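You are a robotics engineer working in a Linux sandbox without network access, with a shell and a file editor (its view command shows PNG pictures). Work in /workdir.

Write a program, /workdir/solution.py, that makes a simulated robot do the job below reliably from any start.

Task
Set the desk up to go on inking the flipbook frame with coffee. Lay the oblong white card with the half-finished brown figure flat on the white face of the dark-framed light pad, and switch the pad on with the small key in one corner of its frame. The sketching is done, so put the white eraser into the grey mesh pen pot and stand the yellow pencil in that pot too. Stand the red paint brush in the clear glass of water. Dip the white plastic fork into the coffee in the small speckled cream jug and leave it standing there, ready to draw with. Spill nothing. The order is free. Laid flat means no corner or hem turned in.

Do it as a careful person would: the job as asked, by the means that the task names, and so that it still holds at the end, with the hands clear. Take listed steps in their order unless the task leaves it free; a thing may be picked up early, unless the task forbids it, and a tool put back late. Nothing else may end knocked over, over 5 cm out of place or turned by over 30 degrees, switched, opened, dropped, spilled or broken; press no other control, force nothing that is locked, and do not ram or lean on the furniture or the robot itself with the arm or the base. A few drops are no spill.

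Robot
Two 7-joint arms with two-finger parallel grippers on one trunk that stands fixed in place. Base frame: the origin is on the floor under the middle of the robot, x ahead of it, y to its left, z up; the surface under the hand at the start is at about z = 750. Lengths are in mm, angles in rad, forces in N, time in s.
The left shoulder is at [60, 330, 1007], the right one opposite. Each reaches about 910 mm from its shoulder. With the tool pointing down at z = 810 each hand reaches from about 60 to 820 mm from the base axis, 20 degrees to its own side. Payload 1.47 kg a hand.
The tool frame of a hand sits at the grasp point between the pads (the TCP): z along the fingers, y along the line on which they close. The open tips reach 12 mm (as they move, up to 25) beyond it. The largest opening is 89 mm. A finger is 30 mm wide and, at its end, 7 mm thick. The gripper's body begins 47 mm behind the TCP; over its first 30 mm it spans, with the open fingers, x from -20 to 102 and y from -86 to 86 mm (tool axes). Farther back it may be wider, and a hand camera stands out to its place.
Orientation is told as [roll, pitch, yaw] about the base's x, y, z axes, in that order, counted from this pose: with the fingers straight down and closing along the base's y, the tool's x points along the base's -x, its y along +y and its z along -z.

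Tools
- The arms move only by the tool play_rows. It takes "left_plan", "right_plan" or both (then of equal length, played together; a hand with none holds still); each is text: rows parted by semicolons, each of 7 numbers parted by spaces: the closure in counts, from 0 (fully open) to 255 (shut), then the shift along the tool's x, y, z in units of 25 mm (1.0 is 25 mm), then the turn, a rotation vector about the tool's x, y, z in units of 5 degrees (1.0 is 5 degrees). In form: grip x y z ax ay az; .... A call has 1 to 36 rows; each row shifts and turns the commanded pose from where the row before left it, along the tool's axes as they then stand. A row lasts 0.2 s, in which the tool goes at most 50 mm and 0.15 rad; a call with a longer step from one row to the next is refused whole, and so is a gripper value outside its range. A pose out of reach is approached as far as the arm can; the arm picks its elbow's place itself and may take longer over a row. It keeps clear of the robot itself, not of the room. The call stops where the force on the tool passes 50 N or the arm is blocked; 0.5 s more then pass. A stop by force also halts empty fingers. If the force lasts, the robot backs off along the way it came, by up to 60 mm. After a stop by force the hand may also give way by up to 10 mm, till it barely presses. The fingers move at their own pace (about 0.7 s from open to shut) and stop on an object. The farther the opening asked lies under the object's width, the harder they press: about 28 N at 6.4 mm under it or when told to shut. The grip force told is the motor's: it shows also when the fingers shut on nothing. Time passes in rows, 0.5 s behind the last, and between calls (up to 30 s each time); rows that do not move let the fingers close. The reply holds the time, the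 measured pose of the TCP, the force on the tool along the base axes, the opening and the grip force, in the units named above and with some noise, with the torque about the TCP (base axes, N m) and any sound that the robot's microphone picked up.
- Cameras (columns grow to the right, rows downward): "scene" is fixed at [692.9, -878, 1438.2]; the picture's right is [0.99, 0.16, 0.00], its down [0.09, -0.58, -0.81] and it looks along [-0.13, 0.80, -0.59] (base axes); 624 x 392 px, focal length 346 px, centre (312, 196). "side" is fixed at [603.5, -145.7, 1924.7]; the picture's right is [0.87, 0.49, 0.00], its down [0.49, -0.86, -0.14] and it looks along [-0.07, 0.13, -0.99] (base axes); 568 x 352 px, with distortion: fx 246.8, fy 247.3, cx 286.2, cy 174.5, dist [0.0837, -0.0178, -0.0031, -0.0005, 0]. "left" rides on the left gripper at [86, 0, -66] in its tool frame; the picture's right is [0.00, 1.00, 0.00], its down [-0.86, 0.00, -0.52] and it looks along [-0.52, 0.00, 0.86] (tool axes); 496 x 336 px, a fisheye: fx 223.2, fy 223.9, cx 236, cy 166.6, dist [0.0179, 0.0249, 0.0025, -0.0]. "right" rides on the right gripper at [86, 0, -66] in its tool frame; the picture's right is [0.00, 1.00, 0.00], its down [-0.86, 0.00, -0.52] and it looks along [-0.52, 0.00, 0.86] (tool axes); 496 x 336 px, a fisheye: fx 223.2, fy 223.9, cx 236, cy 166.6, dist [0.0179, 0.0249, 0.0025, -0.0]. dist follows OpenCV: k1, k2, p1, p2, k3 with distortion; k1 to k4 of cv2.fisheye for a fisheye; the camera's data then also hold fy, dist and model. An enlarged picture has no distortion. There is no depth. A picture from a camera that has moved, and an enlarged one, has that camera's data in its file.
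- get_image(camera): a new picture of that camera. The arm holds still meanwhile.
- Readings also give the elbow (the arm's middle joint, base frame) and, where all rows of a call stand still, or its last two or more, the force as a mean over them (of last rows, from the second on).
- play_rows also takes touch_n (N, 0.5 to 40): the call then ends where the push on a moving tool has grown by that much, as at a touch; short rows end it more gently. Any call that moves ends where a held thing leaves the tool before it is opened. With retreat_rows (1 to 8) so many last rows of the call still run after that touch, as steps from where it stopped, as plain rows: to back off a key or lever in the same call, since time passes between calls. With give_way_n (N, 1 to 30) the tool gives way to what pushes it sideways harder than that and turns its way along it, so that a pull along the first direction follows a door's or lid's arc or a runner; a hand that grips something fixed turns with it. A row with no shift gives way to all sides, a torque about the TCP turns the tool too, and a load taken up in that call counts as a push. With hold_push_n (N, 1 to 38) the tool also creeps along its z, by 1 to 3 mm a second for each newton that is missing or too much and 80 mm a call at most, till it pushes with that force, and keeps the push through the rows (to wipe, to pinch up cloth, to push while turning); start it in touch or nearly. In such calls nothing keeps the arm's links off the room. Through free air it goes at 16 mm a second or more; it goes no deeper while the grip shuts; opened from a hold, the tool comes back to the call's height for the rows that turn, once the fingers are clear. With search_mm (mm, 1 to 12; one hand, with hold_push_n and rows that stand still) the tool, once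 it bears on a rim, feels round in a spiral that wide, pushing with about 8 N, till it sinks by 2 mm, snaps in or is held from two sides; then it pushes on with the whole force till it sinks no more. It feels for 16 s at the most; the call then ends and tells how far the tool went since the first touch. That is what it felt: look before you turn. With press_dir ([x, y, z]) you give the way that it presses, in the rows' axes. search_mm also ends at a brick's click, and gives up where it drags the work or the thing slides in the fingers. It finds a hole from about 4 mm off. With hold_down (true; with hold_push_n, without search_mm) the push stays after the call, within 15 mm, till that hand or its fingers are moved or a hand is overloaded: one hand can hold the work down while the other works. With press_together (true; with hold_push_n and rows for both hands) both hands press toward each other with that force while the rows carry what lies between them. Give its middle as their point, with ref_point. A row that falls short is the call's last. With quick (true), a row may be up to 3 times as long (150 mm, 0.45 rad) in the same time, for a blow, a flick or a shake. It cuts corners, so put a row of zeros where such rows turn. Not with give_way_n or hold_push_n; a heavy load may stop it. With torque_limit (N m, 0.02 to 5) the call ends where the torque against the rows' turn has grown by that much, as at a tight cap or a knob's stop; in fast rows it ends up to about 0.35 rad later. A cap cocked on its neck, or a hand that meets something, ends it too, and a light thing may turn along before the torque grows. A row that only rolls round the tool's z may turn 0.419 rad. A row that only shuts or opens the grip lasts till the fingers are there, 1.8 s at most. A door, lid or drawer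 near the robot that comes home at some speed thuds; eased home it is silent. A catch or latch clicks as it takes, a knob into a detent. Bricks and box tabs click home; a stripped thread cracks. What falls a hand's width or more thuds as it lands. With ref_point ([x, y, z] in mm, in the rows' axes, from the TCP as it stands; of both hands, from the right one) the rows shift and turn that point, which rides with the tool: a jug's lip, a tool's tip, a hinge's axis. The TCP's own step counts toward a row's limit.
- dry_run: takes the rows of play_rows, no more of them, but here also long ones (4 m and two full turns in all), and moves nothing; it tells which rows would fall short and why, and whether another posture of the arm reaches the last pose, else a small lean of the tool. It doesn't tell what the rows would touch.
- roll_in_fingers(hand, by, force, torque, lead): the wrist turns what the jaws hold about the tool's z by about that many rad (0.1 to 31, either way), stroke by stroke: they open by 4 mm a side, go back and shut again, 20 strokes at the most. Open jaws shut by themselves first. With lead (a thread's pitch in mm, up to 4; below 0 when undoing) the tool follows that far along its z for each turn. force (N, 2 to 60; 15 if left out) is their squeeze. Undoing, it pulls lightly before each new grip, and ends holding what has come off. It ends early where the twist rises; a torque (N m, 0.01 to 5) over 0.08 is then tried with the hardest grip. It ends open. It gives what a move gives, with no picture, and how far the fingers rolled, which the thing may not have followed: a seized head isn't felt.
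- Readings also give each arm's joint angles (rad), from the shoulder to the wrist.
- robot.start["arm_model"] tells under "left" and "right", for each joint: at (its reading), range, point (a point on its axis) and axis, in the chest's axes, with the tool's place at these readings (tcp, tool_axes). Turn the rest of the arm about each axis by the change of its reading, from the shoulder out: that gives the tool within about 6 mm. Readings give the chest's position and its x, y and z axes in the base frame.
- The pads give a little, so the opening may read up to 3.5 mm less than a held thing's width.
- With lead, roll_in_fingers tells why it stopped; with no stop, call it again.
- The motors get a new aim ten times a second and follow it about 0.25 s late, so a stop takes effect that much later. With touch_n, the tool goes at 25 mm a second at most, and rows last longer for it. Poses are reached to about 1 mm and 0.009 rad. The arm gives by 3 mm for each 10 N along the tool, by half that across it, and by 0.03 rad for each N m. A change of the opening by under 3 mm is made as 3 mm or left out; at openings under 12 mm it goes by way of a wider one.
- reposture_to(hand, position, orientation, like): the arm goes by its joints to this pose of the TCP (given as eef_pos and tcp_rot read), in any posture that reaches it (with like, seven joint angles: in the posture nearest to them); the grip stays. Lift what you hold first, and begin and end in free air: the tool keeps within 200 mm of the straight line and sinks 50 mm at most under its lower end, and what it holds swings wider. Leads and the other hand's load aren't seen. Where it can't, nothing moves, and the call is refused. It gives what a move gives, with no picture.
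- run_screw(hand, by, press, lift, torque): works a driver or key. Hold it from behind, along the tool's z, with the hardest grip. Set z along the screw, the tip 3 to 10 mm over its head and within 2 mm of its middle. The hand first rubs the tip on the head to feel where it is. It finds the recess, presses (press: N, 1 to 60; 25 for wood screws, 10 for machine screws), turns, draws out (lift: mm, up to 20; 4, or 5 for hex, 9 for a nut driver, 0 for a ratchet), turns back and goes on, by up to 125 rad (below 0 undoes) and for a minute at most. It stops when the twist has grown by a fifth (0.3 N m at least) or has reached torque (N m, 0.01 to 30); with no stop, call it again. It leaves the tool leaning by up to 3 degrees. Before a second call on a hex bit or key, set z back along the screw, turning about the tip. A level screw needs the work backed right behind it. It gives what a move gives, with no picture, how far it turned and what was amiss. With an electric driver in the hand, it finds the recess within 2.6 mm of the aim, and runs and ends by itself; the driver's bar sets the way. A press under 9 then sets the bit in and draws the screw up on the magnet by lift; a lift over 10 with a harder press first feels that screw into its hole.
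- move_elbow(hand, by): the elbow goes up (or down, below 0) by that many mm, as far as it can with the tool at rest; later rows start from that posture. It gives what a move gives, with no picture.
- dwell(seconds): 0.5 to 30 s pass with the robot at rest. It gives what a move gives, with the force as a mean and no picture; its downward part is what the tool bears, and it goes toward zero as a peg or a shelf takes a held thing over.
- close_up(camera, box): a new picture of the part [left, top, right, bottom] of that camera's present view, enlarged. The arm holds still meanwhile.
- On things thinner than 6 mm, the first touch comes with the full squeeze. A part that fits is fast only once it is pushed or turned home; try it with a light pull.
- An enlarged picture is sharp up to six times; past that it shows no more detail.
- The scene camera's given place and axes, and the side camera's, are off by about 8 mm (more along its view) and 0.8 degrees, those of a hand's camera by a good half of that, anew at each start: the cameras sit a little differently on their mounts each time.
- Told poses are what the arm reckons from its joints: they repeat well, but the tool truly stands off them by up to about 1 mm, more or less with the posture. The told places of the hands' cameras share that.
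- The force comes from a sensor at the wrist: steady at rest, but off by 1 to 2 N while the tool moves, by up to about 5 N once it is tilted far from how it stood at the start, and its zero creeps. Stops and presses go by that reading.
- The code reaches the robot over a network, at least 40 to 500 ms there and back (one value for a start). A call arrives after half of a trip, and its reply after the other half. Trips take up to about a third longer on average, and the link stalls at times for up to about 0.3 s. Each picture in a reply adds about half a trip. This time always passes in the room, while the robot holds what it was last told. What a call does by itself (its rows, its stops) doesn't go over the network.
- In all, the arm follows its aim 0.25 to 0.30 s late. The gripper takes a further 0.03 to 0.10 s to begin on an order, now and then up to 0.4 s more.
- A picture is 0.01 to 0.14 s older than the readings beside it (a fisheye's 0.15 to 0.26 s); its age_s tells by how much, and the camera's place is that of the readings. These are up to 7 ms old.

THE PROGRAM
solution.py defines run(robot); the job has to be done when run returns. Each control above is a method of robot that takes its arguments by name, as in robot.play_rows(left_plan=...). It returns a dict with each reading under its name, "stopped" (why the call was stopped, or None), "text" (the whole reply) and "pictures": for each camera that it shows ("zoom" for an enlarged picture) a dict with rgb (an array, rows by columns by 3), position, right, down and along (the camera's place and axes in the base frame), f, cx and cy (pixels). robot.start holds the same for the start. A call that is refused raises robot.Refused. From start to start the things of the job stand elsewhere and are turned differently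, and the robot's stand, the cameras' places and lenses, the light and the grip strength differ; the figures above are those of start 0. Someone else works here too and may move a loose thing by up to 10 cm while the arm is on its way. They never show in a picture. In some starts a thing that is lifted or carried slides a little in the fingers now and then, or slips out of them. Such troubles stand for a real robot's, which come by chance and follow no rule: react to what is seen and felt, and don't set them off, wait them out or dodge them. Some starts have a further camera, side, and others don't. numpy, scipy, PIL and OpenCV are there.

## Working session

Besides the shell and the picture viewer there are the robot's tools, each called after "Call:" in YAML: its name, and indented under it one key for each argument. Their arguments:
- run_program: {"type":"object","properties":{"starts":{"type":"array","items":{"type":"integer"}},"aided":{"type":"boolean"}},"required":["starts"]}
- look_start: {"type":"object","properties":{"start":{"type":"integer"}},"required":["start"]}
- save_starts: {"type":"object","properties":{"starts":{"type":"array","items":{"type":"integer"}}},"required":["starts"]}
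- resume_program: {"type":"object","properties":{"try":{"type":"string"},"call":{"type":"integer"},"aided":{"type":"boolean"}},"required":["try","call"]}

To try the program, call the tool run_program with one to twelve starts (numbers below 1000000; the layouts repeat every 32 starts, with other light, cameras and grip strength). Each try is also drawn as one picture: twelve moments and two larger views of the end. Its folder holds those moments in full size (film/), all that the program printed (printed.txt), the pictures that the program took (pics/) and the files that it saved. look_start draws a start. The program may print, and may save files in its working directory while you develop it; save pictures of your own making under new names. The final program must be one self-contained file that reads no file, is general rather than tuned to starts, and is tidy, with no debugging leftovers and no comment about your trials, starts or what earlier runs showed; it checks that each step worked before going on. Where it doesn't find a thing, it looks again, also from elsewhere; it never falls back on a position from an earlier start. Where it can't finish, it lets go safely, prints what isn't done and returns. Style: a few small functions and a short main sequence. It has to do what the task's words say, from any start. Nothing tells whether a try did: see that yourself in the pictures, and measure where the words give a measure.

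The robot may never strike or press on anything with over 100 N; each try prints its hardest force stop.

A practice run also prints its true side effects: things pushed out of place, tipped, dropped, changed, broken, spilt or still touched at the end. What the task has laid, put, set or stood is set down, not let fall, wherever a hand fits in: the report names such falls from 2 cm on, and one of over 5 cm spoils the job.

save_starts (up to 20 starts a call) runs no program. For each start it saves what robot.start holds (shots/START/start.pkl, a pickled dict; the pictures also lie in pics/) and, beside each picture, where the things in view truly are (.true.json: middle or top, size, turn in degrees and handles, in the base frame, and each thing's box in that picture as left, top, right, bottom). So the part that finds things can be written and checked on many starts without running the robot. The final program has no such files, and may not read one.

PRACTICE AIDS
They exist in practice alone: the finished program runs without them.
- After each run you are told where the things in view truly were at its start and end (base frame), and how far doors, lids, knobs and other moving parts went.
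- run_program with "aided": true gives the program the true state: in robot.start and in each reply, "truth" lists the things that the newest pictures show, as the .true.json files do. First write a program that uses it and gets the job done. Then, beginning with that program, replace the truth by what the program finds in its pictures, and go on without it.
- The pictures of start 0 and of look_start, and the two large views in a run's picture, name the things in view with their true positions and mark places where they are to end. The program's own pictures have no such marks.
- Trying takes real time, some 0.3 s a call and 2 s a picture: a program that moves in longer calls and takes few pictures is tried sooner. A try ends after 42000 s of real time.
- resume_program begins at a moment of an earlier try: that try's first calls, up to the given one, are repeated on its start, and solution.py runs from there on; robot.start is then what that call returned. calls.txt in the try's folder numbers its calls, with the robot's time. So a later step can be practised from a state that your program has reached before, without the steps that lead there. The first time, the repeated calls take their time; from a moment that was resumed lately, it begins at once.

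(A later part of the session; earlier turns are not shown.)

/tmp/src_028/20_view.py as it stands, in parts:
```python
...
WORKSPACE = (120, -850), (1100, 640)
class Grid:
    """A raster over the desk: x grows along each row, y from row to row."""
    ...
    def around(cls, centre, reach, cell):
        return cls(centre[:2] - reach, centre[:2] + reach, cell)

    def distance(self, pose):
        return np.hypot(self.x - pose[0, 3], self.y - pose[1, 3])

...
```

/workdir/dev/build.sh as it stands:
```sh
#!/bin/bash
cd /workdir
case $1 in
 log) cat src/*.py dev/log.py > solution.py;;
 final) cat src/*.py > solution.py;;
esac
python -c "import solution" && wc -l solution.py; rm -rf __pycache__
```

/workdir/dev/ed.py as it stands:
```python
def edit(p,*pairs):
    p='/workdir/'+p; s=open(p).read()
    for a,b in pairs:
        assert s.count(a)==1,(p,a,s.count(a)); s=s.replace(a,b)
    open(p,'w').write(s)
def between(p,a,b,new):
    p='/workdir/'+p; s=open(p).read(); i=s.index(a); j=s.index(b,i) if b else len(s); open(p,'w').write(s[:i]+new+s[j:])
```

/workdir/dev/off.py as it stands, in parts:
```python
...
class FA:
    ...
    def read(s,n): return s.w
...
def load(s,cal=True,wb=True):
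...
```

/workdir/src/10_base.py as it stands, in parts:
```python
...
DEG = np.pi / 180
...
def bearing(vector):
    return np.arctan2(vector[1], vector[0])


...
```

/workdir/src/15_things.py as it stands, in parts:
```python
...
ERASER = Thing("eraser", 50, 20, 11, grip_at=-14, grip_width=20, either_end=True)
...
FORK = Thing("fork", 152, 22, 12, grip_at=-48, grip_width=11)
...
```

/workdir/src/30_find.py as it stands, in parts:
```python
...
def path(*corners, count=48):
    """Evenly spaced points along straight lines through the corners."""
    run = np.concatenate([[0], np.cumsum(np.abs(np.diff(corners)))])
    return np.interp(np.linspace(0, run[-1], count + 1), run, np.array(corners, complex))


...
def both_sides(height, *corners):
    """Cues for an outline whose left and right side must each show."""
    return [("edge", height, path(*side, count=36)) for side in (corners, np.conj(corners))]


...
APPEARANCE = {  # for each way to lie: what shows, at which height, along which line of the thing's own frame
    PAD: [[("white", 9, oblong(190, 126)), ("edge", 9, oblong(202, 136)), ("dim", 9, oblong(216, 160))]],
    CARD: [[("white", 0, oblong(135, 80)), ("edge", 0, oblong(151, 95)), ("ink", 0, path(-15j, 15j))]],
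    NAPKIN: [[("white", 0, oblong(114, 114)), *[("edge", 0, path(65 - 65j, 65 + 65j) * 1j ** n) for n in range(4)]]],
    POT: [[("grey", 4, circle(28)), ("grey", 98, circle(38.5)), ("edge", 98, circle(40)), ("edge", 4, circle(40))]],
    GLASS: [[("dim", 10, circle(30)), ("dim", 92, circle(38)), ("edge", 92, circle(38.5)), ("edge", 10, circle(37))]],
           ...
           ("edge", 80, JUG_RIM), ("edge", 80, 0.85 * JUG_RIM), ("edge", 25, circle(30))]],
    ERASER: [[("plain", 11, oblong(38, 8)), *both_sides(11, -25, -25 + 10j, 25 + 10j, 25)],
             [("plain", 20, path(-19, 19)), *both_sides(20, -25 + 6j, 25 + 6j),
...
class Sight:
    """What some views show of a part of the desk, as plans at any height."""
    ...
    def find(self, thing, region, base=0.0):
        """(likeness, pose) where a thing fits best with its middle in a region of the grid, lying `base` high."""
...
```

```bash
cd /workdir && ls runs/036_start39 | head -20; cut -c1-170 runs/036_start39/notes.txt | grep -v "^.*  move" | head -90; cat dev/off.py dev/v2.py dev/t_reg.py
```

```text
calls.txt
data.pkl
film
film.png
notes.txt
pics
printed.txt
solution.py
[145s c3 #0] find eraser locate 0.88 [ 560.4 -151.    58.9] 
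[151s c5 #0] PLAN ('put', 'eraser') left tilt 5.0 pen 0.34 [ 0.7  1.   0.1  1.   0.   1.2 -1.4]
[153s c7 #1] find eraser confirm 0.84 [ 562.4 -150.4   58. ] 
[168s c18 #1]   settle -0.21
[188s c27 #2] find fork locate 0.96 [ 547.2 -348.6   -5.6] 
[188s c27 #2] FAILED approach no arm can get there
[192s c30 #3] find fork locate 0.96 [ 547.  -348.4   -5.6] 
[192s c30 #3] FAILED approach no arm can get there
[195s c33 #4] find fork locate 0.96 [ 547.4 -348.6   -5.6] 
[195s c33 #4] FAILED approach no arm can get there
[195s c33 #4] === staged
[244s c64 #13] === look eraser
[252s c68 #14] === look fork
[254s c70 #14] PLAN ('put', 'fork') right tilt 5.0 pen 0.34 [-0.1  0.2  0.   2.2 -0.   0.6  0.1]
[270s c82 #15]   settle -0.16
[287s c90 #15] PLAN ('put', 'eraser') left tilt 5.0 pen 0.34 [ 0.5  0.8 -0.   1.2 -0.1  1.   1. ]
[303s c102 #16]   settle 0.83
[323s c111 #16] PLAN ('put', 'fork') right tilt 5.0 pen 0.34 [ 0.2  0.3 -0.   2.1 -0.1  0.8  1.6]
[340s c124 #17]   settle -0.31
[342s c125 #17] FAILED move stopped in row 1 (right hand): the force on the tool passed its limit at 50 N (the readings are from after the stop); the commanded pose is no
[354s c131 #17] PLAN ('put', 'fork') right tilt 5.0 pen 0.34 [ 0.2  0.3 -0.   2.1 -0.1  0.8  1.6]
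[371s c144 #18]   settle -0.28
[383s c149 #18] === staged
[437s c181 #27] === look eraser
[442s c184 #28] === look fork
import pickle,glob,time,sys,types
src=''.join(open(f).read() for f in sorted(glob.glob('/workdir/src/*.py')))+open('/workdir/dev/log.py').read()
exec(src)
class FA:
    def __init__(s): s.camera_error=np.eye(4); s.w=89; s.camera_gain=np.ones(3)
    def read(s,n): return s.w
STARTS=sorted(int(f.split('/')[-1][:-4]) for f in glob.glob('/workdir/data/[0-9]*.pkl'))
def load(s,cal=True,wb=True):
    old=isinstance(s,int)
    D=pickle.load(open(f'/workdir/data/{s}.pkl' if old else f'/workdir/runs/{s}/data.pkl','rb'));A={'left':FA(),'right':FA()}
    for d in D: A[d['side']].w=d.get('opening',89); d['view']=View(d['pic'],A[d['side']])
    if cal:
        C=pickle.load(open('/workdir/data/cal.pkl','rb')); n=s if old else int(s.split('start')[1])
        for h in A:
            own=[d['cal'] for d in D if d['side']==h and 'cal' in d and np.abs(d['cal']-np.eye(4)).max()>0]
            A[h].camera_error=own[-1] if own else C.get((n,h),np.eye(4))
    for h in A:
        vs=[d['view'] for d in D if d['side']==h and (d['tag']=='survey' or 'survey' in [t[0] for t in d['tag']])][:4]
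        if vs and wb: A[h].camera_gain=white_balance(vs)
    return D,A
def sheet(ims,n,name='a'):
    ims=list(ims)
    while len(ims)%n: ims.append(ims[0]*0)
    cv2.imwrite(f'/workdir/view/{name}.png',np.clip(np.vstack([np.hstack(ims[k:k+n]) for k in range(0,len(ims),n)]),0,255)[...,::-1].astype(np.uint8))
BY={t.name:t for t in THINGS}; BYT={NAMES[t.name]:t for t in THINGS}
QUIET[0]=True
import pickle,sys,cv2,numpy as np
D=pickle.load(open(f'/workdir/runs/{sys.argv[1]}/data.pkl','rb'))
idx=[int(a) for a in sys.argv[3:]] or range(len(D)); S=int(sys.argv[2]); n=max(1,min(len(idx),2000//S))
ims=[]
for i in idx:
    p=D[i]['pic']['rgb']; im=np.zeros((S,S,3),np.uint8); h=p.shape[0]*S//p.shape[1]
    im[:h]=cv2.resize(p,(S,h),interpolation=cv2.INTER_AREA)[:S]; cv2.putText(im,str(i),(2,14),0,.5,(0,255,0)); ims.append(im)
while len(ims)%n: ims.append(ims[0]*0)
cv2.imwrite('/workdir/view/a.png',np.vstack([np.hstack(ims[k:k+n]) for k in range(0,len(ims),n)])[...,::-1])
"""Scores of the finder on all recorded looks: python t_reg.py things [first run] [code]"""
import os
os.environ['OMP_NUM_THREADS']=os.environ['OPENBLAS_NUM_THREADS']='1'
exec(open('/workdir/dev/off.py').read())
from multiprocessing import Pool
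cv2.setNumThreads(1)
things=[BY[n] for n in sys.argv[1].split(',')] if sys.argv[1] else THINGS
if len(sys.argv)>3: exec(sys.argv[3])
def one(r):
    D,A=load(r); out=[]
    S=[d for d in D if 'survey' in [t[0] for t in d['tag']]][:8]
    if len(S)<8: return out
    first={JUG:flat_pose((807,1),1.5)} if r=='025_start36' else {}
    for i,d in enumerate(D):
        tag=dict(d['tag'][::-1]); kind='confirm' if 'confirm' in tag else 'locate' if 'locate' in tag and 'survey' not in tag else None
        if not kind or i+1>=len(D): continue
        th=BY[tag[kind]]; last=D[i+1]['places'][th.name] if kind=='locate' else d['places'][th.name]
        if kind=='locate': first.setdefault(th,last)
        if th not in things or (r=='025_start36' and th is JUG): continue
        if kind=='confirm' and not all(d['view'].overlooks(apply(last,0.8*th.outline+h*UP)) for h in (0,th.height)): continue
        G=Grid.around(last[:,3],45+0.6*th.length,1.0)
        base=9*(th is not PAD and PAD.distance_to(apply(np.linalg.inv(d['places']['light pad']),last[:3,3]))<0)
        sc,p=Sight([d['view']],G).find(th,G.distance(last)<40,base)
        out.append((r,i,kind,th.name,sc,99 if p is None else np.linalg.norm((p-last)[:2,3])))
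    G=Grid(*WORKSPACE,2.0); sight=Sight([d['view'] for d in S],G); e=D[-1]['edge']
    for th,last in first.items():
        if th not in things: continue
        room=(G.x>e-5)&(G.x<e+720); near=G.distance(last)<110
        for v in VESSELS:
            if v is not th and v in first: room&=G.distance(first[v])>(50 if th in VESSELS else 20)
        sc,p=sight.find(th,room&near)
        out.append((r,0,'survey',th.name,sc/max(sight.find(th,room&~near)[0],.01),99 if p is None else np.linalg.norm((p-last)[:2,3])))
    return out
if __name__=='__main__':
    runs=[r for r in sorted(os.listdir('runs')) if r[:3]>=(sys.argv[2:] or ['013'])[0] and os.path.exists(f'runs/{r}/data.pkl')]
    R=sum(Pool(os.cpu_count()).map(one,runs,1),[])
    for kind in ('survey','locate','confirm'):
        for th in THINGS:
            L=sorted((x for x in R if x[2]==kind and x[3]==th.name),key=lambda x:x[4])
            f=lambda L,k:' '.join(f'{x[k]:.2f}({x[0].replace("_start","/")}#{x[1]})' for x in L[:5])
            if L: print(kind,th.name,len(L),'med %.2f'%L[len(L)//2][4],f(L,4),'\n     shift',f(sorted(L,key=lambda x:-x[5]),5))
```

```bash
cd /workdir && python dev/v2.py 036_start39 480 13 15 16 27 28 17 && python - <<'E'
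exec(open('/workdir/dev/off.py').read())
D,A=load('036_start39')
for i,d in enumerate(D): print(i,d['side'],[t[0] for t in d['tag']][:3],d['pic']['rgb'].shape)
E
```

```text
0 left ['look_at', 'locate', 'put'] (496, 496, 3)
1 left ['confirm', 'pick_up', 'put'] (336, 496, 3)
2 right ['look_at', 'locate', 'put'] (496, 496, 3)
3 right ['look_at', 'locate', 'put'] (496, 496, 3)
4 right ['look_at', 'locate', 'put'] (496, 496, 3)
5 left ['survey', 'experiment', 'run'] (336, 496, 3)
6 left ['survey', 'experiment', 'run'] (336, 496, 3)
7 left ['survey', 'experiment', 'run'] (336, 496, 3)
8 left ['survey', 'experiment', 'run'] (336, 496, 3)
9 right ['survey', 'experiment', 'run'] (336, 496, 3)
10 right ['survey', 'experiment', 'run'] (336, 496, 3)
11 right ['survey', 'experiment', 'run'] (336, 496, 3)
12 right ['survey', 'experiment', 'run'] (336, 496, 3)
13 left ['look_at', 'experiment', 'run'] (496, 496, 3)
14 right ['look_at', 'experiment', 'run'] (496, 496, 3)
15 right ['<lambda>', 'pick_up', 'put'] (336, 496, 3)
16 left ['<lambda>', 'pick_up', 'put'] (336, 496, 3)
17 right ['<lambda>', 'pick_up', 'put'] (336, 496, 3)
18 right ['<lambda>', 'pick_up', 'put'] (336, 496, 3)
19 left ['survey', 'experiment', 'run'] (336, 496, 3)
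20 left ['survey', 'experiment', 'run'] (336, 496, 3)
21 left ['survey', 'experiment', 'run'] (336, 496, 3)
22 left ['survey', 'experiment', 'run'] (336, 496, 3)
23 right ['survey', 'experiment', 'run'] (336, 496, 3)
24 right ['survey', 'experiment', 'run'] (336, 496, 3)
25 right ['survey', 'experiment', 'run'] (336, 496, 3)
26 right ['survey', 'experiment', 'run'] (336, 496, 3)
27 left ['look_at', 'experiment', 'run'] (496, 496, 3)
28 left ['look_at', 'experiment', 'run'] (496, 496, 3)
```

View /workdir/view/a.png

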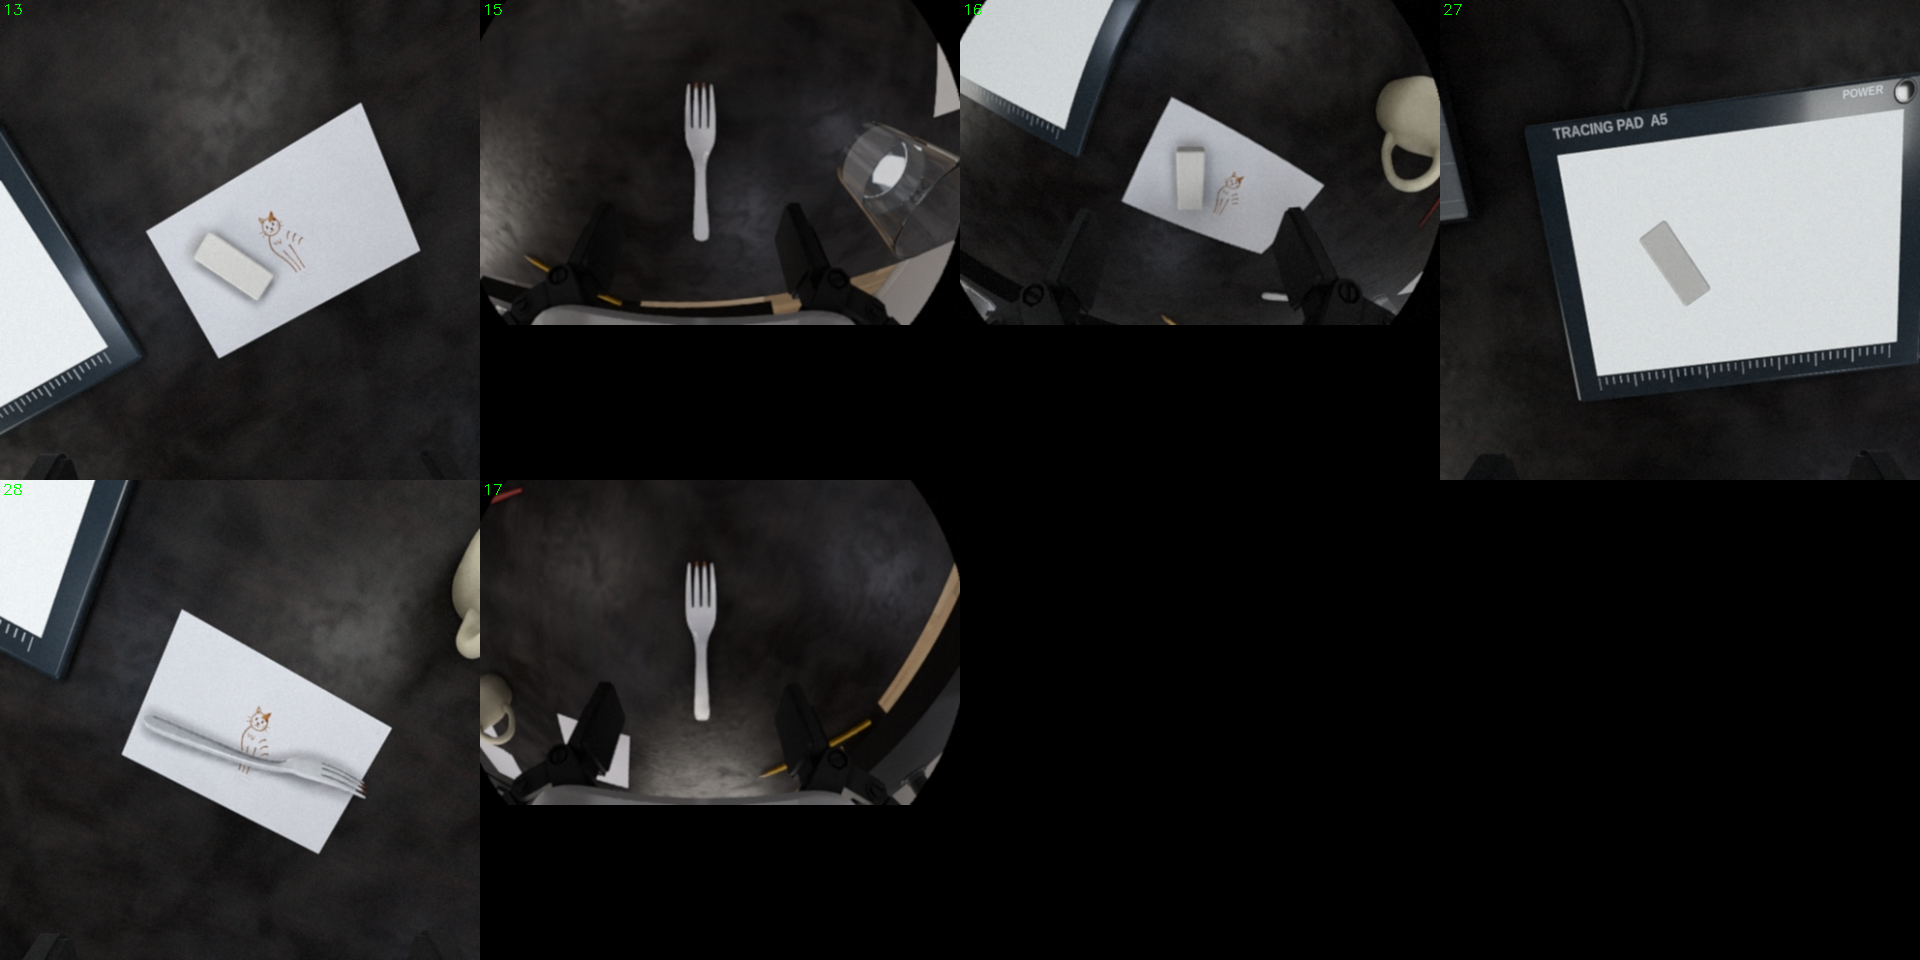

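```bash
cd /workdir && cat > dev/t_white.py <<'E'
exec(open('/workdir/dev/off.py').read())
if len(sys.argv)>1: exec(sys.argv[1])
D,A=load('036_start39')
def close(i,th,base):
    d=D[i]; last=d['places'][th.name]; G=Grid.around(last[:,3],130+0.6*th.length,1.0)
    S=Sight([d['view']],G)
    for lab,reg in (('near',G.distance(last)<20),('else',(G.distance(last)>20)&(G.distance(last)<130))):
        sc,p=S.find(th,reg,base); print(i,th.name,lab,round(sc,3),None if p is None else (np.round(p[:2,3]),round(bearing(p[:,0])/DEG)), np.round(last[:2,3]))
def surv(a,b,th,base):
    G=Grid(*WORKSPACE,2.0); S=Sight([d['view'] for d in D[a:b]],G); last=D[b]['places'][th.name]; room=(G.x>325)&(G.x<1050)
    for lab,reg in (('near',G.distance(last)<20),('else',(G.distance(last)>20)&room)):
        sc,p=S.find(th,reg,0); print('survey',a,th.name,lab,round(sc,3),None if p is None else (np.round(p[:2,3]),round(bearing(p[:,0])/DEG)))
close(13,ERASER,0); close(16,ERASER,0); close(27,ERASER,9); close(28,FORK,0)
surv(5,13,ERASER,0); surv(19,27,ERASER,9); surv(19,27,FORK,0)
E
python dev/t_white.py; grep -n -B4 -A3 "50 N" runs/036_start39/notes.txt | cut -c1-220; sed -n 180,192p runs/036_start39/calls.txt | cut -c1-260; grep -l "passed its limit" runs/*/notes.txt
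```

```text
13 eraser near 0.676 (array([660.,  19.]), -151) [656.  16.]
13 eraser else 0.198 (array([696.,  31.]), 92) [656.  16.]
16 eraser near 0.566 (array([659.,  17.]), 28) [656.  16.]
16 eraser else 0.219 (array([699.,  31.]), -87) [656.  16.]
27 eraser near 0.765 (array([722., 260.]), 29) [718. 257.]
27 eraser else 0.242 (array([728., 264.]), -152) [718. 257.]
28 fork near 0.427 (array([652., -23.]), -78) [651. -19.]
28 fork else 0.368 (array([654., -31.]), -76) [651. -19.]
survey 5 eraser near 0.326 (array([661.,  18.]), 29)
survey 5 eraser else 0.128 (array([ 598., -353.]), -6)
survey 19 eraser near 0.187 (array([724., 261.]), 28)
survey 19 eraser else 0.099 (array([623., -13.]), -85)
survey 19 fork near 0.188 (array([646., -27.]), 98)
survey 19 fork else 0.259 (array([979., -13.]), -96)
26-[312s c105 #16]   move put_down touch [0.3 0.5 9.5] F [0.4 0.5 0.4] w 18.5
27-[323s c111 #16] PLAN ('put', 'fork') right tilt 5.0 pen 0.34 [ 0.2  0.3 -0.   2.1 -0.1  0.8  1.6]
28-[329s c115 #17]   move touch_down  [ 0.8 -0.3  1.1] F [-0.2 -0.5  0.4] w 32.8
29-[340s c124 #17]   settle -0.31
30:[342s c125 #17] FAILED move stopped in row 1 (right hand): the force on the tool passed its limit at 50 N (the readings are from after the stop); the commanded pose is now the measured one
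31-[343s c126 #17]   move let_go touch [-0.3  0.  17.6] F [ 0.  -0.2  0.6] w 8.5
32-[350s c128 #17]   move let_go  [-1.   0.1  0.4] F [-0.1 -0.2 -0.1] w 16.8
33-[354s c131 #17] PLAN ('put', 'fork') right tilt 5.0 pen 0.34 [ 0.2  0.3 -0.   2.1 -0.1  0.8  1.6]
180 333.2 s play_rows
181 334.3 s play_rows
182 335.5 s play_rows
183 336.6 s play_rows
184 337.8 s play_rows
185 339.0 s play_rows
186 340.2 s play_rows
187 341.9 s play_rows
188 343.2 s play_rows
189 344.7 s play_rows
190 350.4 s play_rows
191 351.8 s reposture_to
192 353.5 s play_rows
runs/036_start39/notes.txt
```

```bash
cd /workdir && cat > /tmp/cue.py <<'E'
APPEARANCE[ERASER][0]=APPEARANCE[ERASER][0]+[("edge", 11, path(25-8j, 25+8j))]
E
python dev/t_white.py "$(cat /tmp/cue.py)" | grep eraser; echo OLD; time python dev/t_reg.py eraser 019; echo NEW; python dev/t_reg.py eraser 019 "$(cat /tmp/cue.py)"
```

```text
13 eraser near 0.609 (array([660.,  19.]), -151) [656.  16.]
13 eraser else 0.196 (array([696.,  31.]), 92) [656.  16.]
16 eraser near 0.545 (array([659.,  17.]), 28) [656.  16.]
16 eraser else 0.215 (array([699.,  31.]), 93) [656.  16.]
27 eraser near 0.71 (array([722., 260.]), 29) [718. 257.]
27 eraser else 0.221 (array([793., 160.]), 90) [718. 257.]
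survey 5 eraser near 0.25 (array([661.,  18.]), -152)
survey 5 eraser else 0.084 (array([ 597., -353.]), -5)
survey 19 eraser near 0.145 (array([723., 261.]), -152)
survey 19 eraser else 0.1 (array([622.,  25.]), 90)
OLD
survey eraser 38 med 6.51 0.13(036/39#0) 3.37(031/80#0) 3.46(025/41#0) 3.77(027/78#0) 3.91(035/73#0) 
     shift 103.09(036/39#0) 4.53(031/80#0) 4.44(035/68#0) 3.12(027/53#0) 3.03(030/72#0)
locate eraser 242 med 0.88 0.00(026/23#19) 0.00(035/73#19) 0.00(035/73#37) 0.00(035/73#69) 0.14(035/73#28) 
     shift 99.00(026/23#19) 99.00(035/73#19) 99.00(035/73#37) 99.00(035/73#69) 39.00(035/73#83)
confirm eraser 140 med 0.82 0.40(035/73#81) 0.70(035/73#17) 0.70(025/41#17) 0.75(030/72#106) 0.76(030/66#106) 
     shift 18.60(035/73#81) 4.28(030/49#34) 4.24(035/68#17) 4.12(030/49#134) 4.12(030/49#150)
NEW
survey eraser 38 med 8.02 0.12(036/39#0) 3.69(027/78#0) 3.92(025/41#0) 4.08(030/49#0) 4.29(035/68#0) 
     shift 102.80(036/39#0) 4.84(035/68#0) 4.81(031/80#0) 3.44(027/53#0) 3.35(027/54#0)
locate eraser 242 med 0.87 0.00(026/23#19) 0.00(035/73#19) 0.00(035/73#37) 0.00(035/73#69) 0.02(035/73#28) 
     shift 99.00(026/23#19) 99.00(035/73#19) 99.00(035/73#37) 99.00(035/73#69) 38.00(035/73#85)
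confirm eraser 140 med 0.82 0.06(035/73#81) 0.69(035/73#17) 0.69(025/41#17) 0.75(030/49#17) 0.75(030/49#134) 
     shift 30.74(035/73#81) 4.53(035/68#17) 4.24(030/49#17) 4.24(030/49#34) 4.24(026/36#17)
real	1m22.297s
user	2m37.914s
sys	0m2.494s
```

```bash
cd /workdir && python - <<'E'
exec(open('/workdir/dev/ed.py').read())
s=open('src/30_find.py').read()
if 'path(25 - 8j, 25 + 8j)' not in s:
    edit('src/30_find.py',('''*both_sides(11, -25, -25 + 10j, 25 + 10j, 25)],''','''*both_sides(11, -25, -25 + 10j, 25 + 10j, 25),
              ("edge", 11, path(25 - 8j, 25 + 8j))],'''))
E
grep -n -A4 "ERASER: \[\[" src/30_find.py; dev/build.sh final; awk 'length>120{print FILENAME": "FNR}' solution.py; python -m pyflakes solution.py 2>&1 | head; python - <<'E'
import ast,re
s=open('/workdir/solution.py').read(); t=ast.parse(s)
names=set()
for n in ast.walk(t):
    if isinstance(n,(ast.FunctionDef,ast.ClassDef)): names.add(n.name)
    if isinstance(n,ast.Name) and isinstance(n.ctx,ast.Store): names.add(n.id)
    if isinstance(n,(ast.Import,ast.ImportFrom)): names|={a.asname or a.name for a in n.names}
print([n for n in names if len(re.findall(r'\b'+n+r'\b',s))<2])
E
cp solution.py /tmp/sol_037.py
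```

```text
45:    ERASER: [[("plain", 11, oblong(38, 8)), *both_sides(11, -25, -25 + 10j, 25 + 10j, 25),
46-              ("edge", 11, path(25 - 8j, 25 + 8j))],
47-             [("plain", 20, path(-19, 19)), *both_sides(20, -25 + 6j, 25 + 6j),
48-              ("edge", 20, path(-25 - 4j, -25 + 4j)), ("edge", 20, path(25 - 4j, 25 + 4j))]],
49-    PENCIL: [[("yellow", 4, path(-87, 70)), ("edge", 4, mirrored(-87 + 4j, 69 + 4j)),
1510 solution.py
python3.13: No module named pyflakes
[]
```

Call:
run_program:
  starts: [74,75,76,77,79,105]

```text
start 74: the program ran to its end; ended at 534 s after 284 calls; force stops 0; side effects: none; picture: runs/037_start74/film.png
truly, at the start (base frame, mm): half-inked card middle [660.0, -70.0, 750.0], its own corners [[612.0, 6.0, 750.0], [612.0, -146.0, 750.0], [708.0, -146.0, 750.0], [708.0, 6.0, 750.0]], 100% lying open; light pad face top [725.0, 170.0, 759.0], turned -90.0 degrees; eraser middle [370.0, -31.0, 755.0], turned 101.0 degrees; pen pot middle [410.0, 270.0, 799.0], turned 84.0 degrees; pencil middle [448.0, -110.0, 754.0], turned -91.0 degrees; paint brush middle [641.0, -311.0, 753.0], turned 36.0 degrees; rinsing glass middle [552.0, -467.0, 796.0], turned -172.0 degrees; stained plastic fork middle [396.0, -290.0, 755.0], turned -179.0 degrees; small coffee jug middle [808.0, -47.0, 790.0], turned 25.0 degrees; light pad middle [725.0, 170.0, 754.0], turned -90.0 degrees
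truly, at the end (base frame, mm): half-inked card middle [728.0, 171.0, 759.0], its own corners [[679.0, 247.0, 759.0], [680.0, 95.0, 759.0], [777.0, 95.0, 759.0], [776.0, 248.0, 759.0]], 100% lying open; light pad face top [725.0, 170.0, 759.0], turned -90.0 degrees; light pad power key middle [803.0, 67.0, 759.0], slid to -0.0 (shut 0.0, open 2.0); eraser middle [411.0, 279.0, 771.0], turned 84.0 degrees; pen pot middle [410.0, 269.0, 799.0], turned 83.0 degrees; pencil middle [425.0, 279.0, 828.0], turned -128.0 degrees; paint brush middle [565.0, -444.0, 834.0], turned 61.0 degrees; rinsing glass middle [552.0, -467.0, 796.0], turned -172.0 degrees; stained plastic fork middle [803.0, -70.0, 822.0], turned -64.0 degrees; small coffee jug middle [808.0, -47.0, 790.0], turned 25.0 degrees
truly, parts that move: light pad power key slides from 0 (shut) to 2 (open) mm: -0 at the start, -0 to 0.9 on the way, -0 at the end; lens flap turns from 0 (shut) to 150 (open) degrees: 0 at the start, 0 to 0 on the way, 0 at the end; shutter button slides from 0 (shut) to 3 (open) mm: -0 at the start, -0 to -0 on the way, -0 at the end; camera carriage slides from -160 (shut) to 40 (open) mm: -0.1 at the start, -0.1 to -0.1 on the way, -0.1 at the end; key lamp switch turns from -8 (shut) to 8 (open) degrees: 8 at the start, 8 to 8 on the way, 8 at the end; green clip tab turns from 0 (shut) to 32 (open) degrees: -0 at the start, -0 to -0 on the way, -0 at the end

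start 75: the program ran to its end; ended at 1069 s after 507 calls; force stops 0; side effects: none; picture: runs/037_start75/film.png
truly, at the start (base frame, mm): half-inked card middle [710.0, -72.0, 750.0], its own corners [[660.0, 3.0, 750.0], [664.0, -149.0, 750.0], [760.0, -147.0, 750.0], [757.0, 6.0, 750.0]], 100% lying open; light pad face top [775.0, 170.0, 759.0], turned -90.0 degrees; eraser middle [634.0, -114.0, 755.0], turned -71.0 degrees; pen pot middle [695.0, 359.0, 799.0], turned -46.0 degrees; pencil middle [600.0, -18.0, 754.0], turned 10.0 degrees; paint brush middle [796.0, -412.0, 753.0], turned -157.0 degrees; rinsing glass middle [726.0, -278.0, 796.0], turned -2.0 degrees; stained plastic fork middle [582.0, -366.0, 756.0], turned -86.0 degrees; small coffee jug middle [841.0, -149.0, 790.0], turned -143.0 degrees
truly, at the end (base frame, mm): half-inked card middle [774.0, 173.0, 759.0], its own corners [[727.0, 249.0, 759.0], [725.0, 97.0, 759.0], [822.0, 96.0, 759.0], [823.0, 248.0, 759.0]], 100% lying open; light pad face top [775.0, 170.0, 759.0], turned -90.0 degrees; light pad power key middle [853.0, 67.0, 759.0], slid to -0.0 (shut 0.0, open 2.0); eraser middle [682.0, 225.0, 761.0], turned -90.0 degrees; pen pot middle [695.0, 359.0, 799.0], turned -46.0 degrees; pencil middle [702.0, 343.0, 828.0], turned 120.0 degrees; paint brush middle [736.0, -302.0, 835.0], turned -59.0 degrees; rinsing glass middle [726.0, -278.0, 796.0], turned -2.0 degrees; stained plastic fork middle [872.0, -140.0, 822.0], turned -1.0 degrees; small coffee jug middle [841.0, -149.0, 790.0], turned -143.0 degrees
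truly, parts that move: lens flap turns from 0 (shut) to 150 (open) degrees: 0 at the start, 0 to 0 on the way, 0 at the end; camera power dial turns from 0 (shut) to 60 (open) degrees: 0 at the start, 0 to 0 on the way, 0 at the end; camera carriage slides from -160 (shut) to 40 (open) mm: -0.1 at the start, -0.1 to -0.1 on the way, -0.1 at the end; light pad power key slides from 0 (shut) to 2 (open) mm: -0 at the start, -0 to 1 on the way, -0 at the end; key lamp switch turns from -8 (shut) to 8 (open) degrees: 8 at the start, 8 to 8 on the way, 8 at the end; green clip tab turns from 0 (shut) to 32 (open) degrees: -0 at the start, -0 to -0 on the way, -0 at the end; dial turns from 0 (shut) to 355 (open) degrees: 0 at the start, 0 to 0 on the way, 0 at the end
Setback: stopped in row 17 (left hand): the held thing left the tool; the commanded pose is now the measured one
Setback: the fingers met something on their way down
Setback: the fingers met something on their way down
Setback: the fingers met something on their way down
Setback: the fingers met something on their way down
Setback: the fork is not in the fingers
Setback: stopped in row 5 (right hand): the held thing left the tool; the commanded pose is now the measured one
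Setback: stopped in row 17 (left hand): the held thing left the tool; the commanded pose is now the measured one
Setback: the eraser is no longer where it was
Setback: the fingers met something on their way down
Setback: the fingers met something on their way down
Setback: the fingers met something on their way down
Setback: the fingers met something on their way down
Not done: putting the eraser into the pen pot (the fingers met something on their way down).

start 76: the program ran to its end; ended at 553 s after 335 calls; force stops 0; side effects: none; picture: runs/037_start76/film.png
truly, at the start (base frame, mm): half-inked card middle [560.0, -20.0, 750.0], its own corners [[512.0, 56.0, 750.0], [512.0, -96.0, 750.0], [608.0, -96.0, 750.0], [608.0, 56.0, 750.0]], 100% lying open; light pad face top [625.0, 220.0, 759.0], turned -90.0 degrees; eraser middle [407.0, -11.0, 755.0], turned 81.0 degrees; pen pot middle [356.0, 225.0, 799.0], turned -20.0 degrees; pencil middle [710.0, -39.0, 754.0], turned 2.0 degrees; paint brush middle [695.0, -381.0, 753.0], turned 11.0 degrees; rinsing glass middle [436.0, -512.0, 796.0], turned 54.0 degrees; stained plastic fork middle [516.0, -126.0, 756.0], turned -175.0 degrees; small coffee jug middle [636.0, -263.0, 790.0], turned -36.0 degrees
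truly, at the end (base frame, mm): half-inked card middle [625.0, 216.0, 759.0], its own corners [[572.0, 289.0, 759.0], [582.0, 137.0, 759.0], [678.0, 143.0, 759.0], [668.0, 295.0, 759.0]], 100% lying open; light pad face top [625.0, 220.0, 759.0], turned -90.0 degrees; light pad power key middle [703.0, 117.0, 759.0], slid to -0.0 (shut 0.0, open 2.0); eraser middle [354.0, 214.0, 759.0], turned 84.0 degrees; pen pot middle [355.0, 224.0, 799.0], turned -20.0 degrees; pencil middle [362.0, 209.0, 828.0], turned 114.0 degrees; paint brush middle [440.0, -486.0, 834.0], turned 80.0 degrees; rinsing glass middle [436.0, -512.0, 796.0], turned 54.0 degrees; stained plastic fork middle [623.0, -235.0, 822.0], turned 92.0 degrees; small coffee jug middle [636.0, -263.0, 790.0], turned -36.0 degrees; lens flap middle [767.0, 500.0, 1081.0], turned to 0.0 degrees (shut 0.0, open 150.0); camera power dial middle [772.0, 528.0, 1165.0], turned to 0.0 degrees (shut 0.0, open 60.0); shutter button middle [772.0, 472.0, 1159.0], slid to -0.0 (shut 0.0, open 3.0); paper napkin middle [570.0, -650.0, 750.0], its own corners [[493.0, -600.0, 750.0], [520.0, -727.0, 750.0], [647.0, -700.0, 751.0], [620.0, -573.0, 751.0]], 100% lying open
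truly, parts that move: lens flap turns from 0 (shut) to 150 (open) degrees: 0 at the start, 0 to 0 on the way, 0 at the end; shutter button slides from 0 (shut) to 3 (open) mm: -0 at the start, -0 to -0 on the way, -0 at the end; camera power dial turns from 0 (shut) to 60 (open) degrees: 0 at the start, 0 to 0 on the way, 0 at the end; camera carriage slides from -160 (shut) to 40 (open) mm: -0.1 at the start, -0.1 to -0.1 on the way, -0.1 at the end; light pad power key slides from 0 (shut) to 2 (open) mm: -0 at the start, -0 to 1 on the way, -0 at the end; key lamp switch turns from -8 (shut) to 8 (open) degrees: 8 at the start, 8 to 8 on the way, 8 at the end; green clip tab turns from 0 (shut) to 32 (open) degrees: -0 at the start, -0 to -0 on the way, -0 at the end; dial turns from 0 (shut) to 355 (open) degrees: 0 at the start, 0 to 0 on the way, 0 at the end
Setback: the brush is no longer where it was

start 77: the program ran to its end; ended at 709 s after 387 calls; force stops 0; side effects: none; picture: runs/037_start77/film.png
truly, at the start (base frame, mm): half-inked card middle [610.0, -20.0, 750.0], its own corners [[562.0, 56.0, 750.0], [562.0, -96.0, 750.0], [658.0, -96.0, 750.0], [658.0, 56.0, 750.0]], 100% lying open; light pad face top [675.0, 220.0, 759.0], turned -90.0 degrees; eraser middle [512.0, -121.0, 755.0], turned -37.0 degrees; pen pot middle [541.0, 42.0, 799.0], turned -101.0 degrees; pencil middle [363.0, 50.0, 754.0], turned 101.0 degrees; paint brush middle [680.0, -465.0, 753.0], turned 119.0 degrees; rinsing glass middle [361.0, -202.0, 796.0], turned 106.0 degrees; stained plastic fork middle [735.0, -24.0, 756.0], turned 67.0 degrees; small coffee jug middle [606.0, -285.0, 790.0], turned 34.0 degrees
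truly, at the end (base frame, mm): half-inked card middle [678.0, 221.0, 759.0], its own corners [[630.0, 298.0, 759.0], [629.0, 145.0, 759.0], [725.0, 145.0, 759.0], [727.0, 297.0, 759.0]], 100% lying open; light pad face top [675.0, 220.0, 759.0], turned -90.0 degrees; light pad power key middle [753.0, 117.0, 759.0], slid to -0.0 (shut 0.0, open 2.0); eraser middle [510.0, 60.0, 759.0], turned -29.0 degrees; pen pot middle [519.0, 55.0, 799.0], turned -102.0 degrees; pencil middle [512.0, 70.0, 825.0], turned 103.0 degrees; paint brush middle [364.0, -176.0, 834.0], turned 86.0 degrees; rinsing glass middle [361.0, -202.0, 796.0], turned 106.0 degrees; stained plastic fork middle [594.0, -274.0, 822.0], turned 90.0 degrees; small coffee jug middle [606.0, -285.0, 790.0], turned 34.0 degrees
truly, parts that move: lens flap turns from 0 (shut) to 150 (open) degrees: 0 at the start, 0 to 0 on the way, 0 at the end; shutter button slides from 0 (shut) to 3 (open) mm: -0 at the start, -0 to -0 on the way, -0 at the end; camera power dial turns from 0 (shut) to 60 (open) degrees: 0 at the start, 0 to 0 on the way, 0 at the end; camera carriage slides from -160 (shut) to 40 (open) mm: -0.1 at the start, -0.1 to -0.1 on the way, -0.1 at the end; light pad power key slides from 0 (shut) to 2 (open) mm: -0 at the start, -0 to 0.9 on the way, -0 at the end; key lamp switch turns from -8 (shut) to 8 (open) degrees: 8 at the start, 8 to 8 on the way, 8 at the end; green clip tab turns from 0 (shut) to 32 (open) degrees: -0 at the start, -0 to -0 on the way, -0 at the end; dial turns from 0 (shut) to 355 (open) degrees: 0 at the start, 0 to 0 on the way, 0 at the end
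Setback: stopped in row 8 (right hand): the held thing left the tool; the commanded pose is now the measured one
Setback: stopped in row 9 (right hand): the held thing left the tool; the commanded pose is now the measured one

start 79: the program ran to its end; ended at 521 s after 323 calls; force stops 0; side effects: none; picture: runs/037_start79/film.png
truly, at the start (base frame, mm): half-inked card middle [610.0, -20.0, 750.0], its own corners [[562.0, 56.0, 750.0], [562.0, -97.0, 750.0], [659.0, -97.0, 750.0], [659.0, 56.0, 750.0]], 100% lying open; light pad face top [675.0, 220.0, 759.0], turned -90.0 degrees; eraser middle [373.0, 104.0, 755.0], turned 66.0 degrees; pen pot middle [476.0, 271.0, 799.0], turned 57.0 degrees; pencil middle [541.0, -23.0, 754.0], turned 44.0 degrees; paint brush middle [805.0, -332.0, 753.0], turned 101.0 degrees; rinsing glass middle [355.0, -311.0, 796.0], turned -10.0 degrees; stained plastic fork middle [352.0, -132.0, 756.0], turned 48.0 degrees; small coffee jug middle [585.0, -350.0, 790.0], turned -123.0 degrees
truly, at the end (base frame, mm): half-inked card middle [675.0, 220.0, 759.0], its own corners [[627.0, 296.0, 759.0], [628.0, 144.0, 759.0], [724.0, 144.0, 759.0], [723.0, 297.0, 759.0]], 100% lying open; light pad face top [675.0, 220.0, 759.0], turned -90.0 degrees; light pad power key middle [753.0, 117.0, 759.0], slid to -0.0 (shut 0.0, open 2.0); eraser middle [472.0, 260.0, 759.0], turned 68.0 degrees; pen pot middle [476.0, 269.0, 799.0], turned 56.0 degrees; pencil middle [482.0, 285.0, 826.0], turned 42.0 degrees; paint brush middle [354.0, -285.0, 834.0], turned 88.0 degrees; rinsing glass middle [355.0, -311.0, 796.0], turned -10.0 degrees; stained plastic fork middle [604.0, -320.0, 820.0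], turned 59.0 degrees; small coffee jug middle [585.0, -350.0, 790.0], turned -123.0 degrees
truly, parts that move: lens flap turns from 0 (shut) to 150 (open) degrees: 0 at the start, 0 to 0 on the way, 0 at the end; shutter button slides from 0 (shut) to 3 (open) mm: -0 at the start, -0 to -0 on the way, -0 at the end; camera power dial turns from 0 (shut) to 60 (open) degrees: 0 at the start, 0 to 0 on the way, 0 at the end; camera carriage slides from -160 (shut) to 40 (open) mm: -0.1 at the start, -0.1 to -0.1 on the way, -0.1 at the end; light pad power key slides from 0 (shut) to 2 (open) mm: -0 at the start, -0 to 1 on the way, -0 at the end; key lamp switch turns from -8 (shut) to 8 (open) degrees: 8 at the start, 8 to 8 on the way, 8 at the end; green clip tab turns from 0 (shut) to 32 (open) degrees: -0 at the start, -0 to -0 on the way, -0 at the end; desk fan speed dial turns from 0 (shut) to 120 (open) degrees: 0 at the start, 0 to 0 on the way, 0 at the end

start 105: the program ran to its end; ended at 554 s after 339 calls; force stops 0; side effects: none; picture: runs/037_start105/film.png
truly, at the start (base frame, mm): half-inked card middle [710.0, -20.0, 750.0], its own corners [[662.0, 56.0, 750.0], [661.0, -96.0, 750.0], [758.0, -97.0, 750.0], [758.0, 56.0, 750.0]], 100% lying open; light pad face top [775.0, 220.0, 759.0], turned -90.0 degrees; eraser middle [637.0, 42.0, 756.0], turned -15.0 degrees; pen pot middle [542.0, 445.0, 799.0], turned 141.0 degrees; pencil middle [510.0, 171.0, 754.0], turned -69.0 degrees; paint brush middle [792.0, -321.0, 753.0], turned -14.0 degrees; rinsing glass middle [598.0, -431.0, 796.0], turned -67.0 degrees; stained plastic fork middle [556.0, -224.0, 756.0], turned -153.0 degrees; small coffee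 jug middle [794.0, -212.0, 790.0], turned -99.0 degrees
truly, at the end (base frame, mm): half-inked card middle [780.0, 218.0, 759.0], its own corners [[732.0, 295.0, 759.0], [731.0, 143.0, 759.0], [828.0, 142.0, 759.0], [829.0, 294.0, 759.0]], 100% lying open; light pad face top [775.0, 220.0, 759.0], turned -90.0 degrees; light pad power key middle [853.0, 117.0, 759.0], slid to -0.0 (shut 0.0, open 2.0); eraser middle [548.0, 432.0, 774.0], turned 94.0 degrees; pen pot middle [546.0, 444.0, 799.0], turned 142.0 degrees; pencil middle [548.0, 462.0, 828.0], turned -115.0 degrees; paint brush middle [599.0, -405.0, 834.0], turned 87.0 degrees; rinsing glass middle [598.0, -431.0, 796.0], turned -67.0 degrees; stained plastic fork middle [812.0, -207.0, 822.0], turned -31.0 degrees; small coffee jug middle [794.0, -211.0, 790.0], turned -99.0 degrees
truly, parts that move: lens flap turns from 0 (shut) to 150 (open) degrees: 0 at the start, 0 to 0 on the way, 0 at the end; shutter button slides from 0 (shut) to 3 (open) mm: -0 at the start, -0 to -0 on the way, -0 at the end; camera power dial turns from 0 (shut) to 60 (open) degrees: 0 at the start, 0 to 0 on the way, 0 at the end; camera carriage slides from -160 (shut) to 40 (open) mm: -0.1 at the start, -0.1 to -0.1 on the way, -0.1 at the end; light pad power key slides from 0 (shut) to 2 (open) mm: -0 at the start, -0 to 1 on the way, -0 at the end; key lamp switch turns from -8 (shut) to 8 (open) degrees: 8 at the start, 8 to 8 on the way, 8 at the end; green clip tab turns from 0 (shut) to 32 (open) degrees: -0 at the start, -0 to -0 on the way, -0 at the end; dial turns from 0 (shut) to 355 (open) degrees: 0 at the start, 0 to 0 on the way, 0 at the end
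Setback: the fork is not in the fingers
```

```bash
cd /workdir && cat dev/pics.py; ls runs/037_start75/pics | grep png | tr '\n' ' '; cat dev/res.py
```

```text
# usage: pics.py run first last [width] : sheet of the pictures that a run took
import sys,glob,cv2,numpy as np
r,a,b=sys.argv[1],int(sys.argv[2]),int(sys.argv[3]); w=int(sys.argv[4]) if len(sys.argv)>4 else 300
F=[f for f in sorted(glob.glob(f'/workdir/runs/{r}/pics/*.png')) if a<=int(f.split('/')[-1][:3])<=b]
ims=[]
for f in F:
    im=cv2.imread(f); s=w/max(im.shape[:2]); im=cv2.resize(im,None,fx=s,fy=s,interpolation=cv2.INTER_AREA); c=np.zeros((w,w,3),np.uint8); c[:im.shape[0],:im.shape[1]]=im
    cv2.putText(c,f.split('/')[-1][:-4],(3,14),0,.5,(0,255,0),1); ims.append(c)
n=1800//w
while len(ims)%n: ims.append(ims[0]*0)
cv2.imwrite('/workdir/view/a.png',np.vstack([np.hstack(ims[k:k+n]) for k in range(0,len(ims),n)]))
000_left.png 000_right.png 000_scene.png 000_side.png 002_left.png 004_right.png 009_left.png 013_left.png 017_left.png 021_left.png 026_right.png 030_right.png 034_right.png 038_right.png 044_zoom.png 049_zoom.png 053_zoom.png 058_zoom.png 071_zoom.png 075_zoom.png 078_zoom.png 083_left.png 102_zoom.png 105_zoom.png 109_zoom.png 113_left.png 122_zoom.png 125_zoom.png 130_left.png 138_zoom.png 141_zoom.png 146_left.png 154_zoom.png 157_zoom.png 162_left.png 170_zoom.png 173_zoom.png 178_right.png 195_zoom.png 199_zoom.png 202_zoom.png 208_right.png 228_zoom.png 231_zoom.png 238_right.png 260_zoom.png 263_zoom.png 268_right.png 282_right.png 287_right.png 295_zoom.png 300_zoom.png 303_zoom.png 307_left.png 324_zoom.png 328_zoom.png 331_zoom.png 335_left.png 348_left.png 353_left.png 361_zoom.png 365_zoom.png 368_zoom.png 374_right.png 389_right.png 394_right.png 402_zoom.png 406_zoom.png 409_zoom.png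 416_right.png 425_zoom.png 430_left.png 444_zoom.png 447_zoom.png 450_zoom.png 453_zoom.png 459_left.png 466_zoom.png 469_zoom.png 475_left.png 484_zoom.png 488_zoom.png 494_left.png 503_zoom.png 506_zoom.png 513_left.png 522_zoom.png 525_zoom.png 531_left.png 542_zoom.png 545_zoom.png 550_zoom.png 553_zoom.png 556_zoom.png # usage: res.py "code" run:index ...   (state is picked by the clock of the resumed start: nearest joints)
import sys,pickle,os,numpy as np
os.system('/workdir/dev/build.sh log')
S=[]
for a in sys.argv[2:]:
    r,i=a.split(':'); D=pickle.load(open(f'/workdir/runs/{r}/data.pkl','rb')); d=D[int(i)]
    cal={x['side']:x['cal'].tolist() for x in D}
    S.append(dict(q=np.array(d['joints']).tolist(),places={n:p.tolist() for n,p in d['places'].items()},stowed=d['stowed'],edge=d['edge'],cal=cal))
open('/workdir/solution.py','a').write(f'''
def run(robot):
    desk = Desk(robot); BY = {{t.name: t for t in THINGS}}
    s = min({S!r}, key=lambda s: np.abs(np.array(s['q']) - [a.joints for a in desk.arms]).sum())
    desk.places = {{BY[n]: np.array(p) for n, p in s['places'].items()}}; desk.stowed = {{BY[n] for n in s['stowed']}}; desk.lifted = set(desk.stowed); desk.edge = s['edge']
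    for a in desk.arms: a.camera_error = np.array(s['cal'][a.side])
    try:
        {sys.argv[1]}
    finally: pickle.dump(LOG, open('data.pkl', 'wb'))
''')
```

View /workdir/runs/037_start75/film.png

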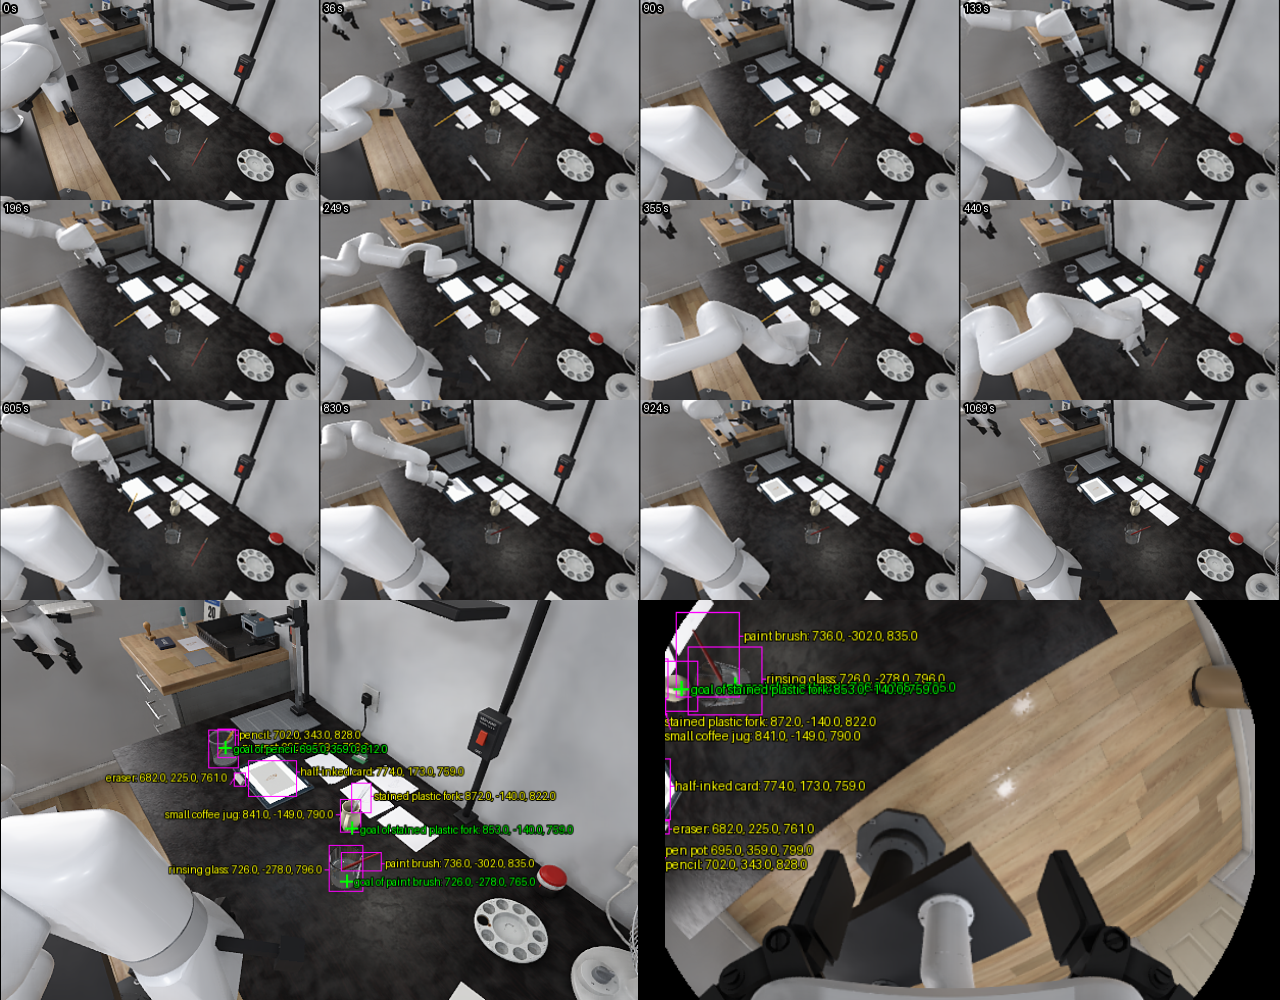

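```bash
cd /workdir && python dev/pics.py 037_start75 102 130 440 && cp view/a.png view/b.png && python dev/pics.py 037_start75 170 240 300
```

```text
(no output)
```

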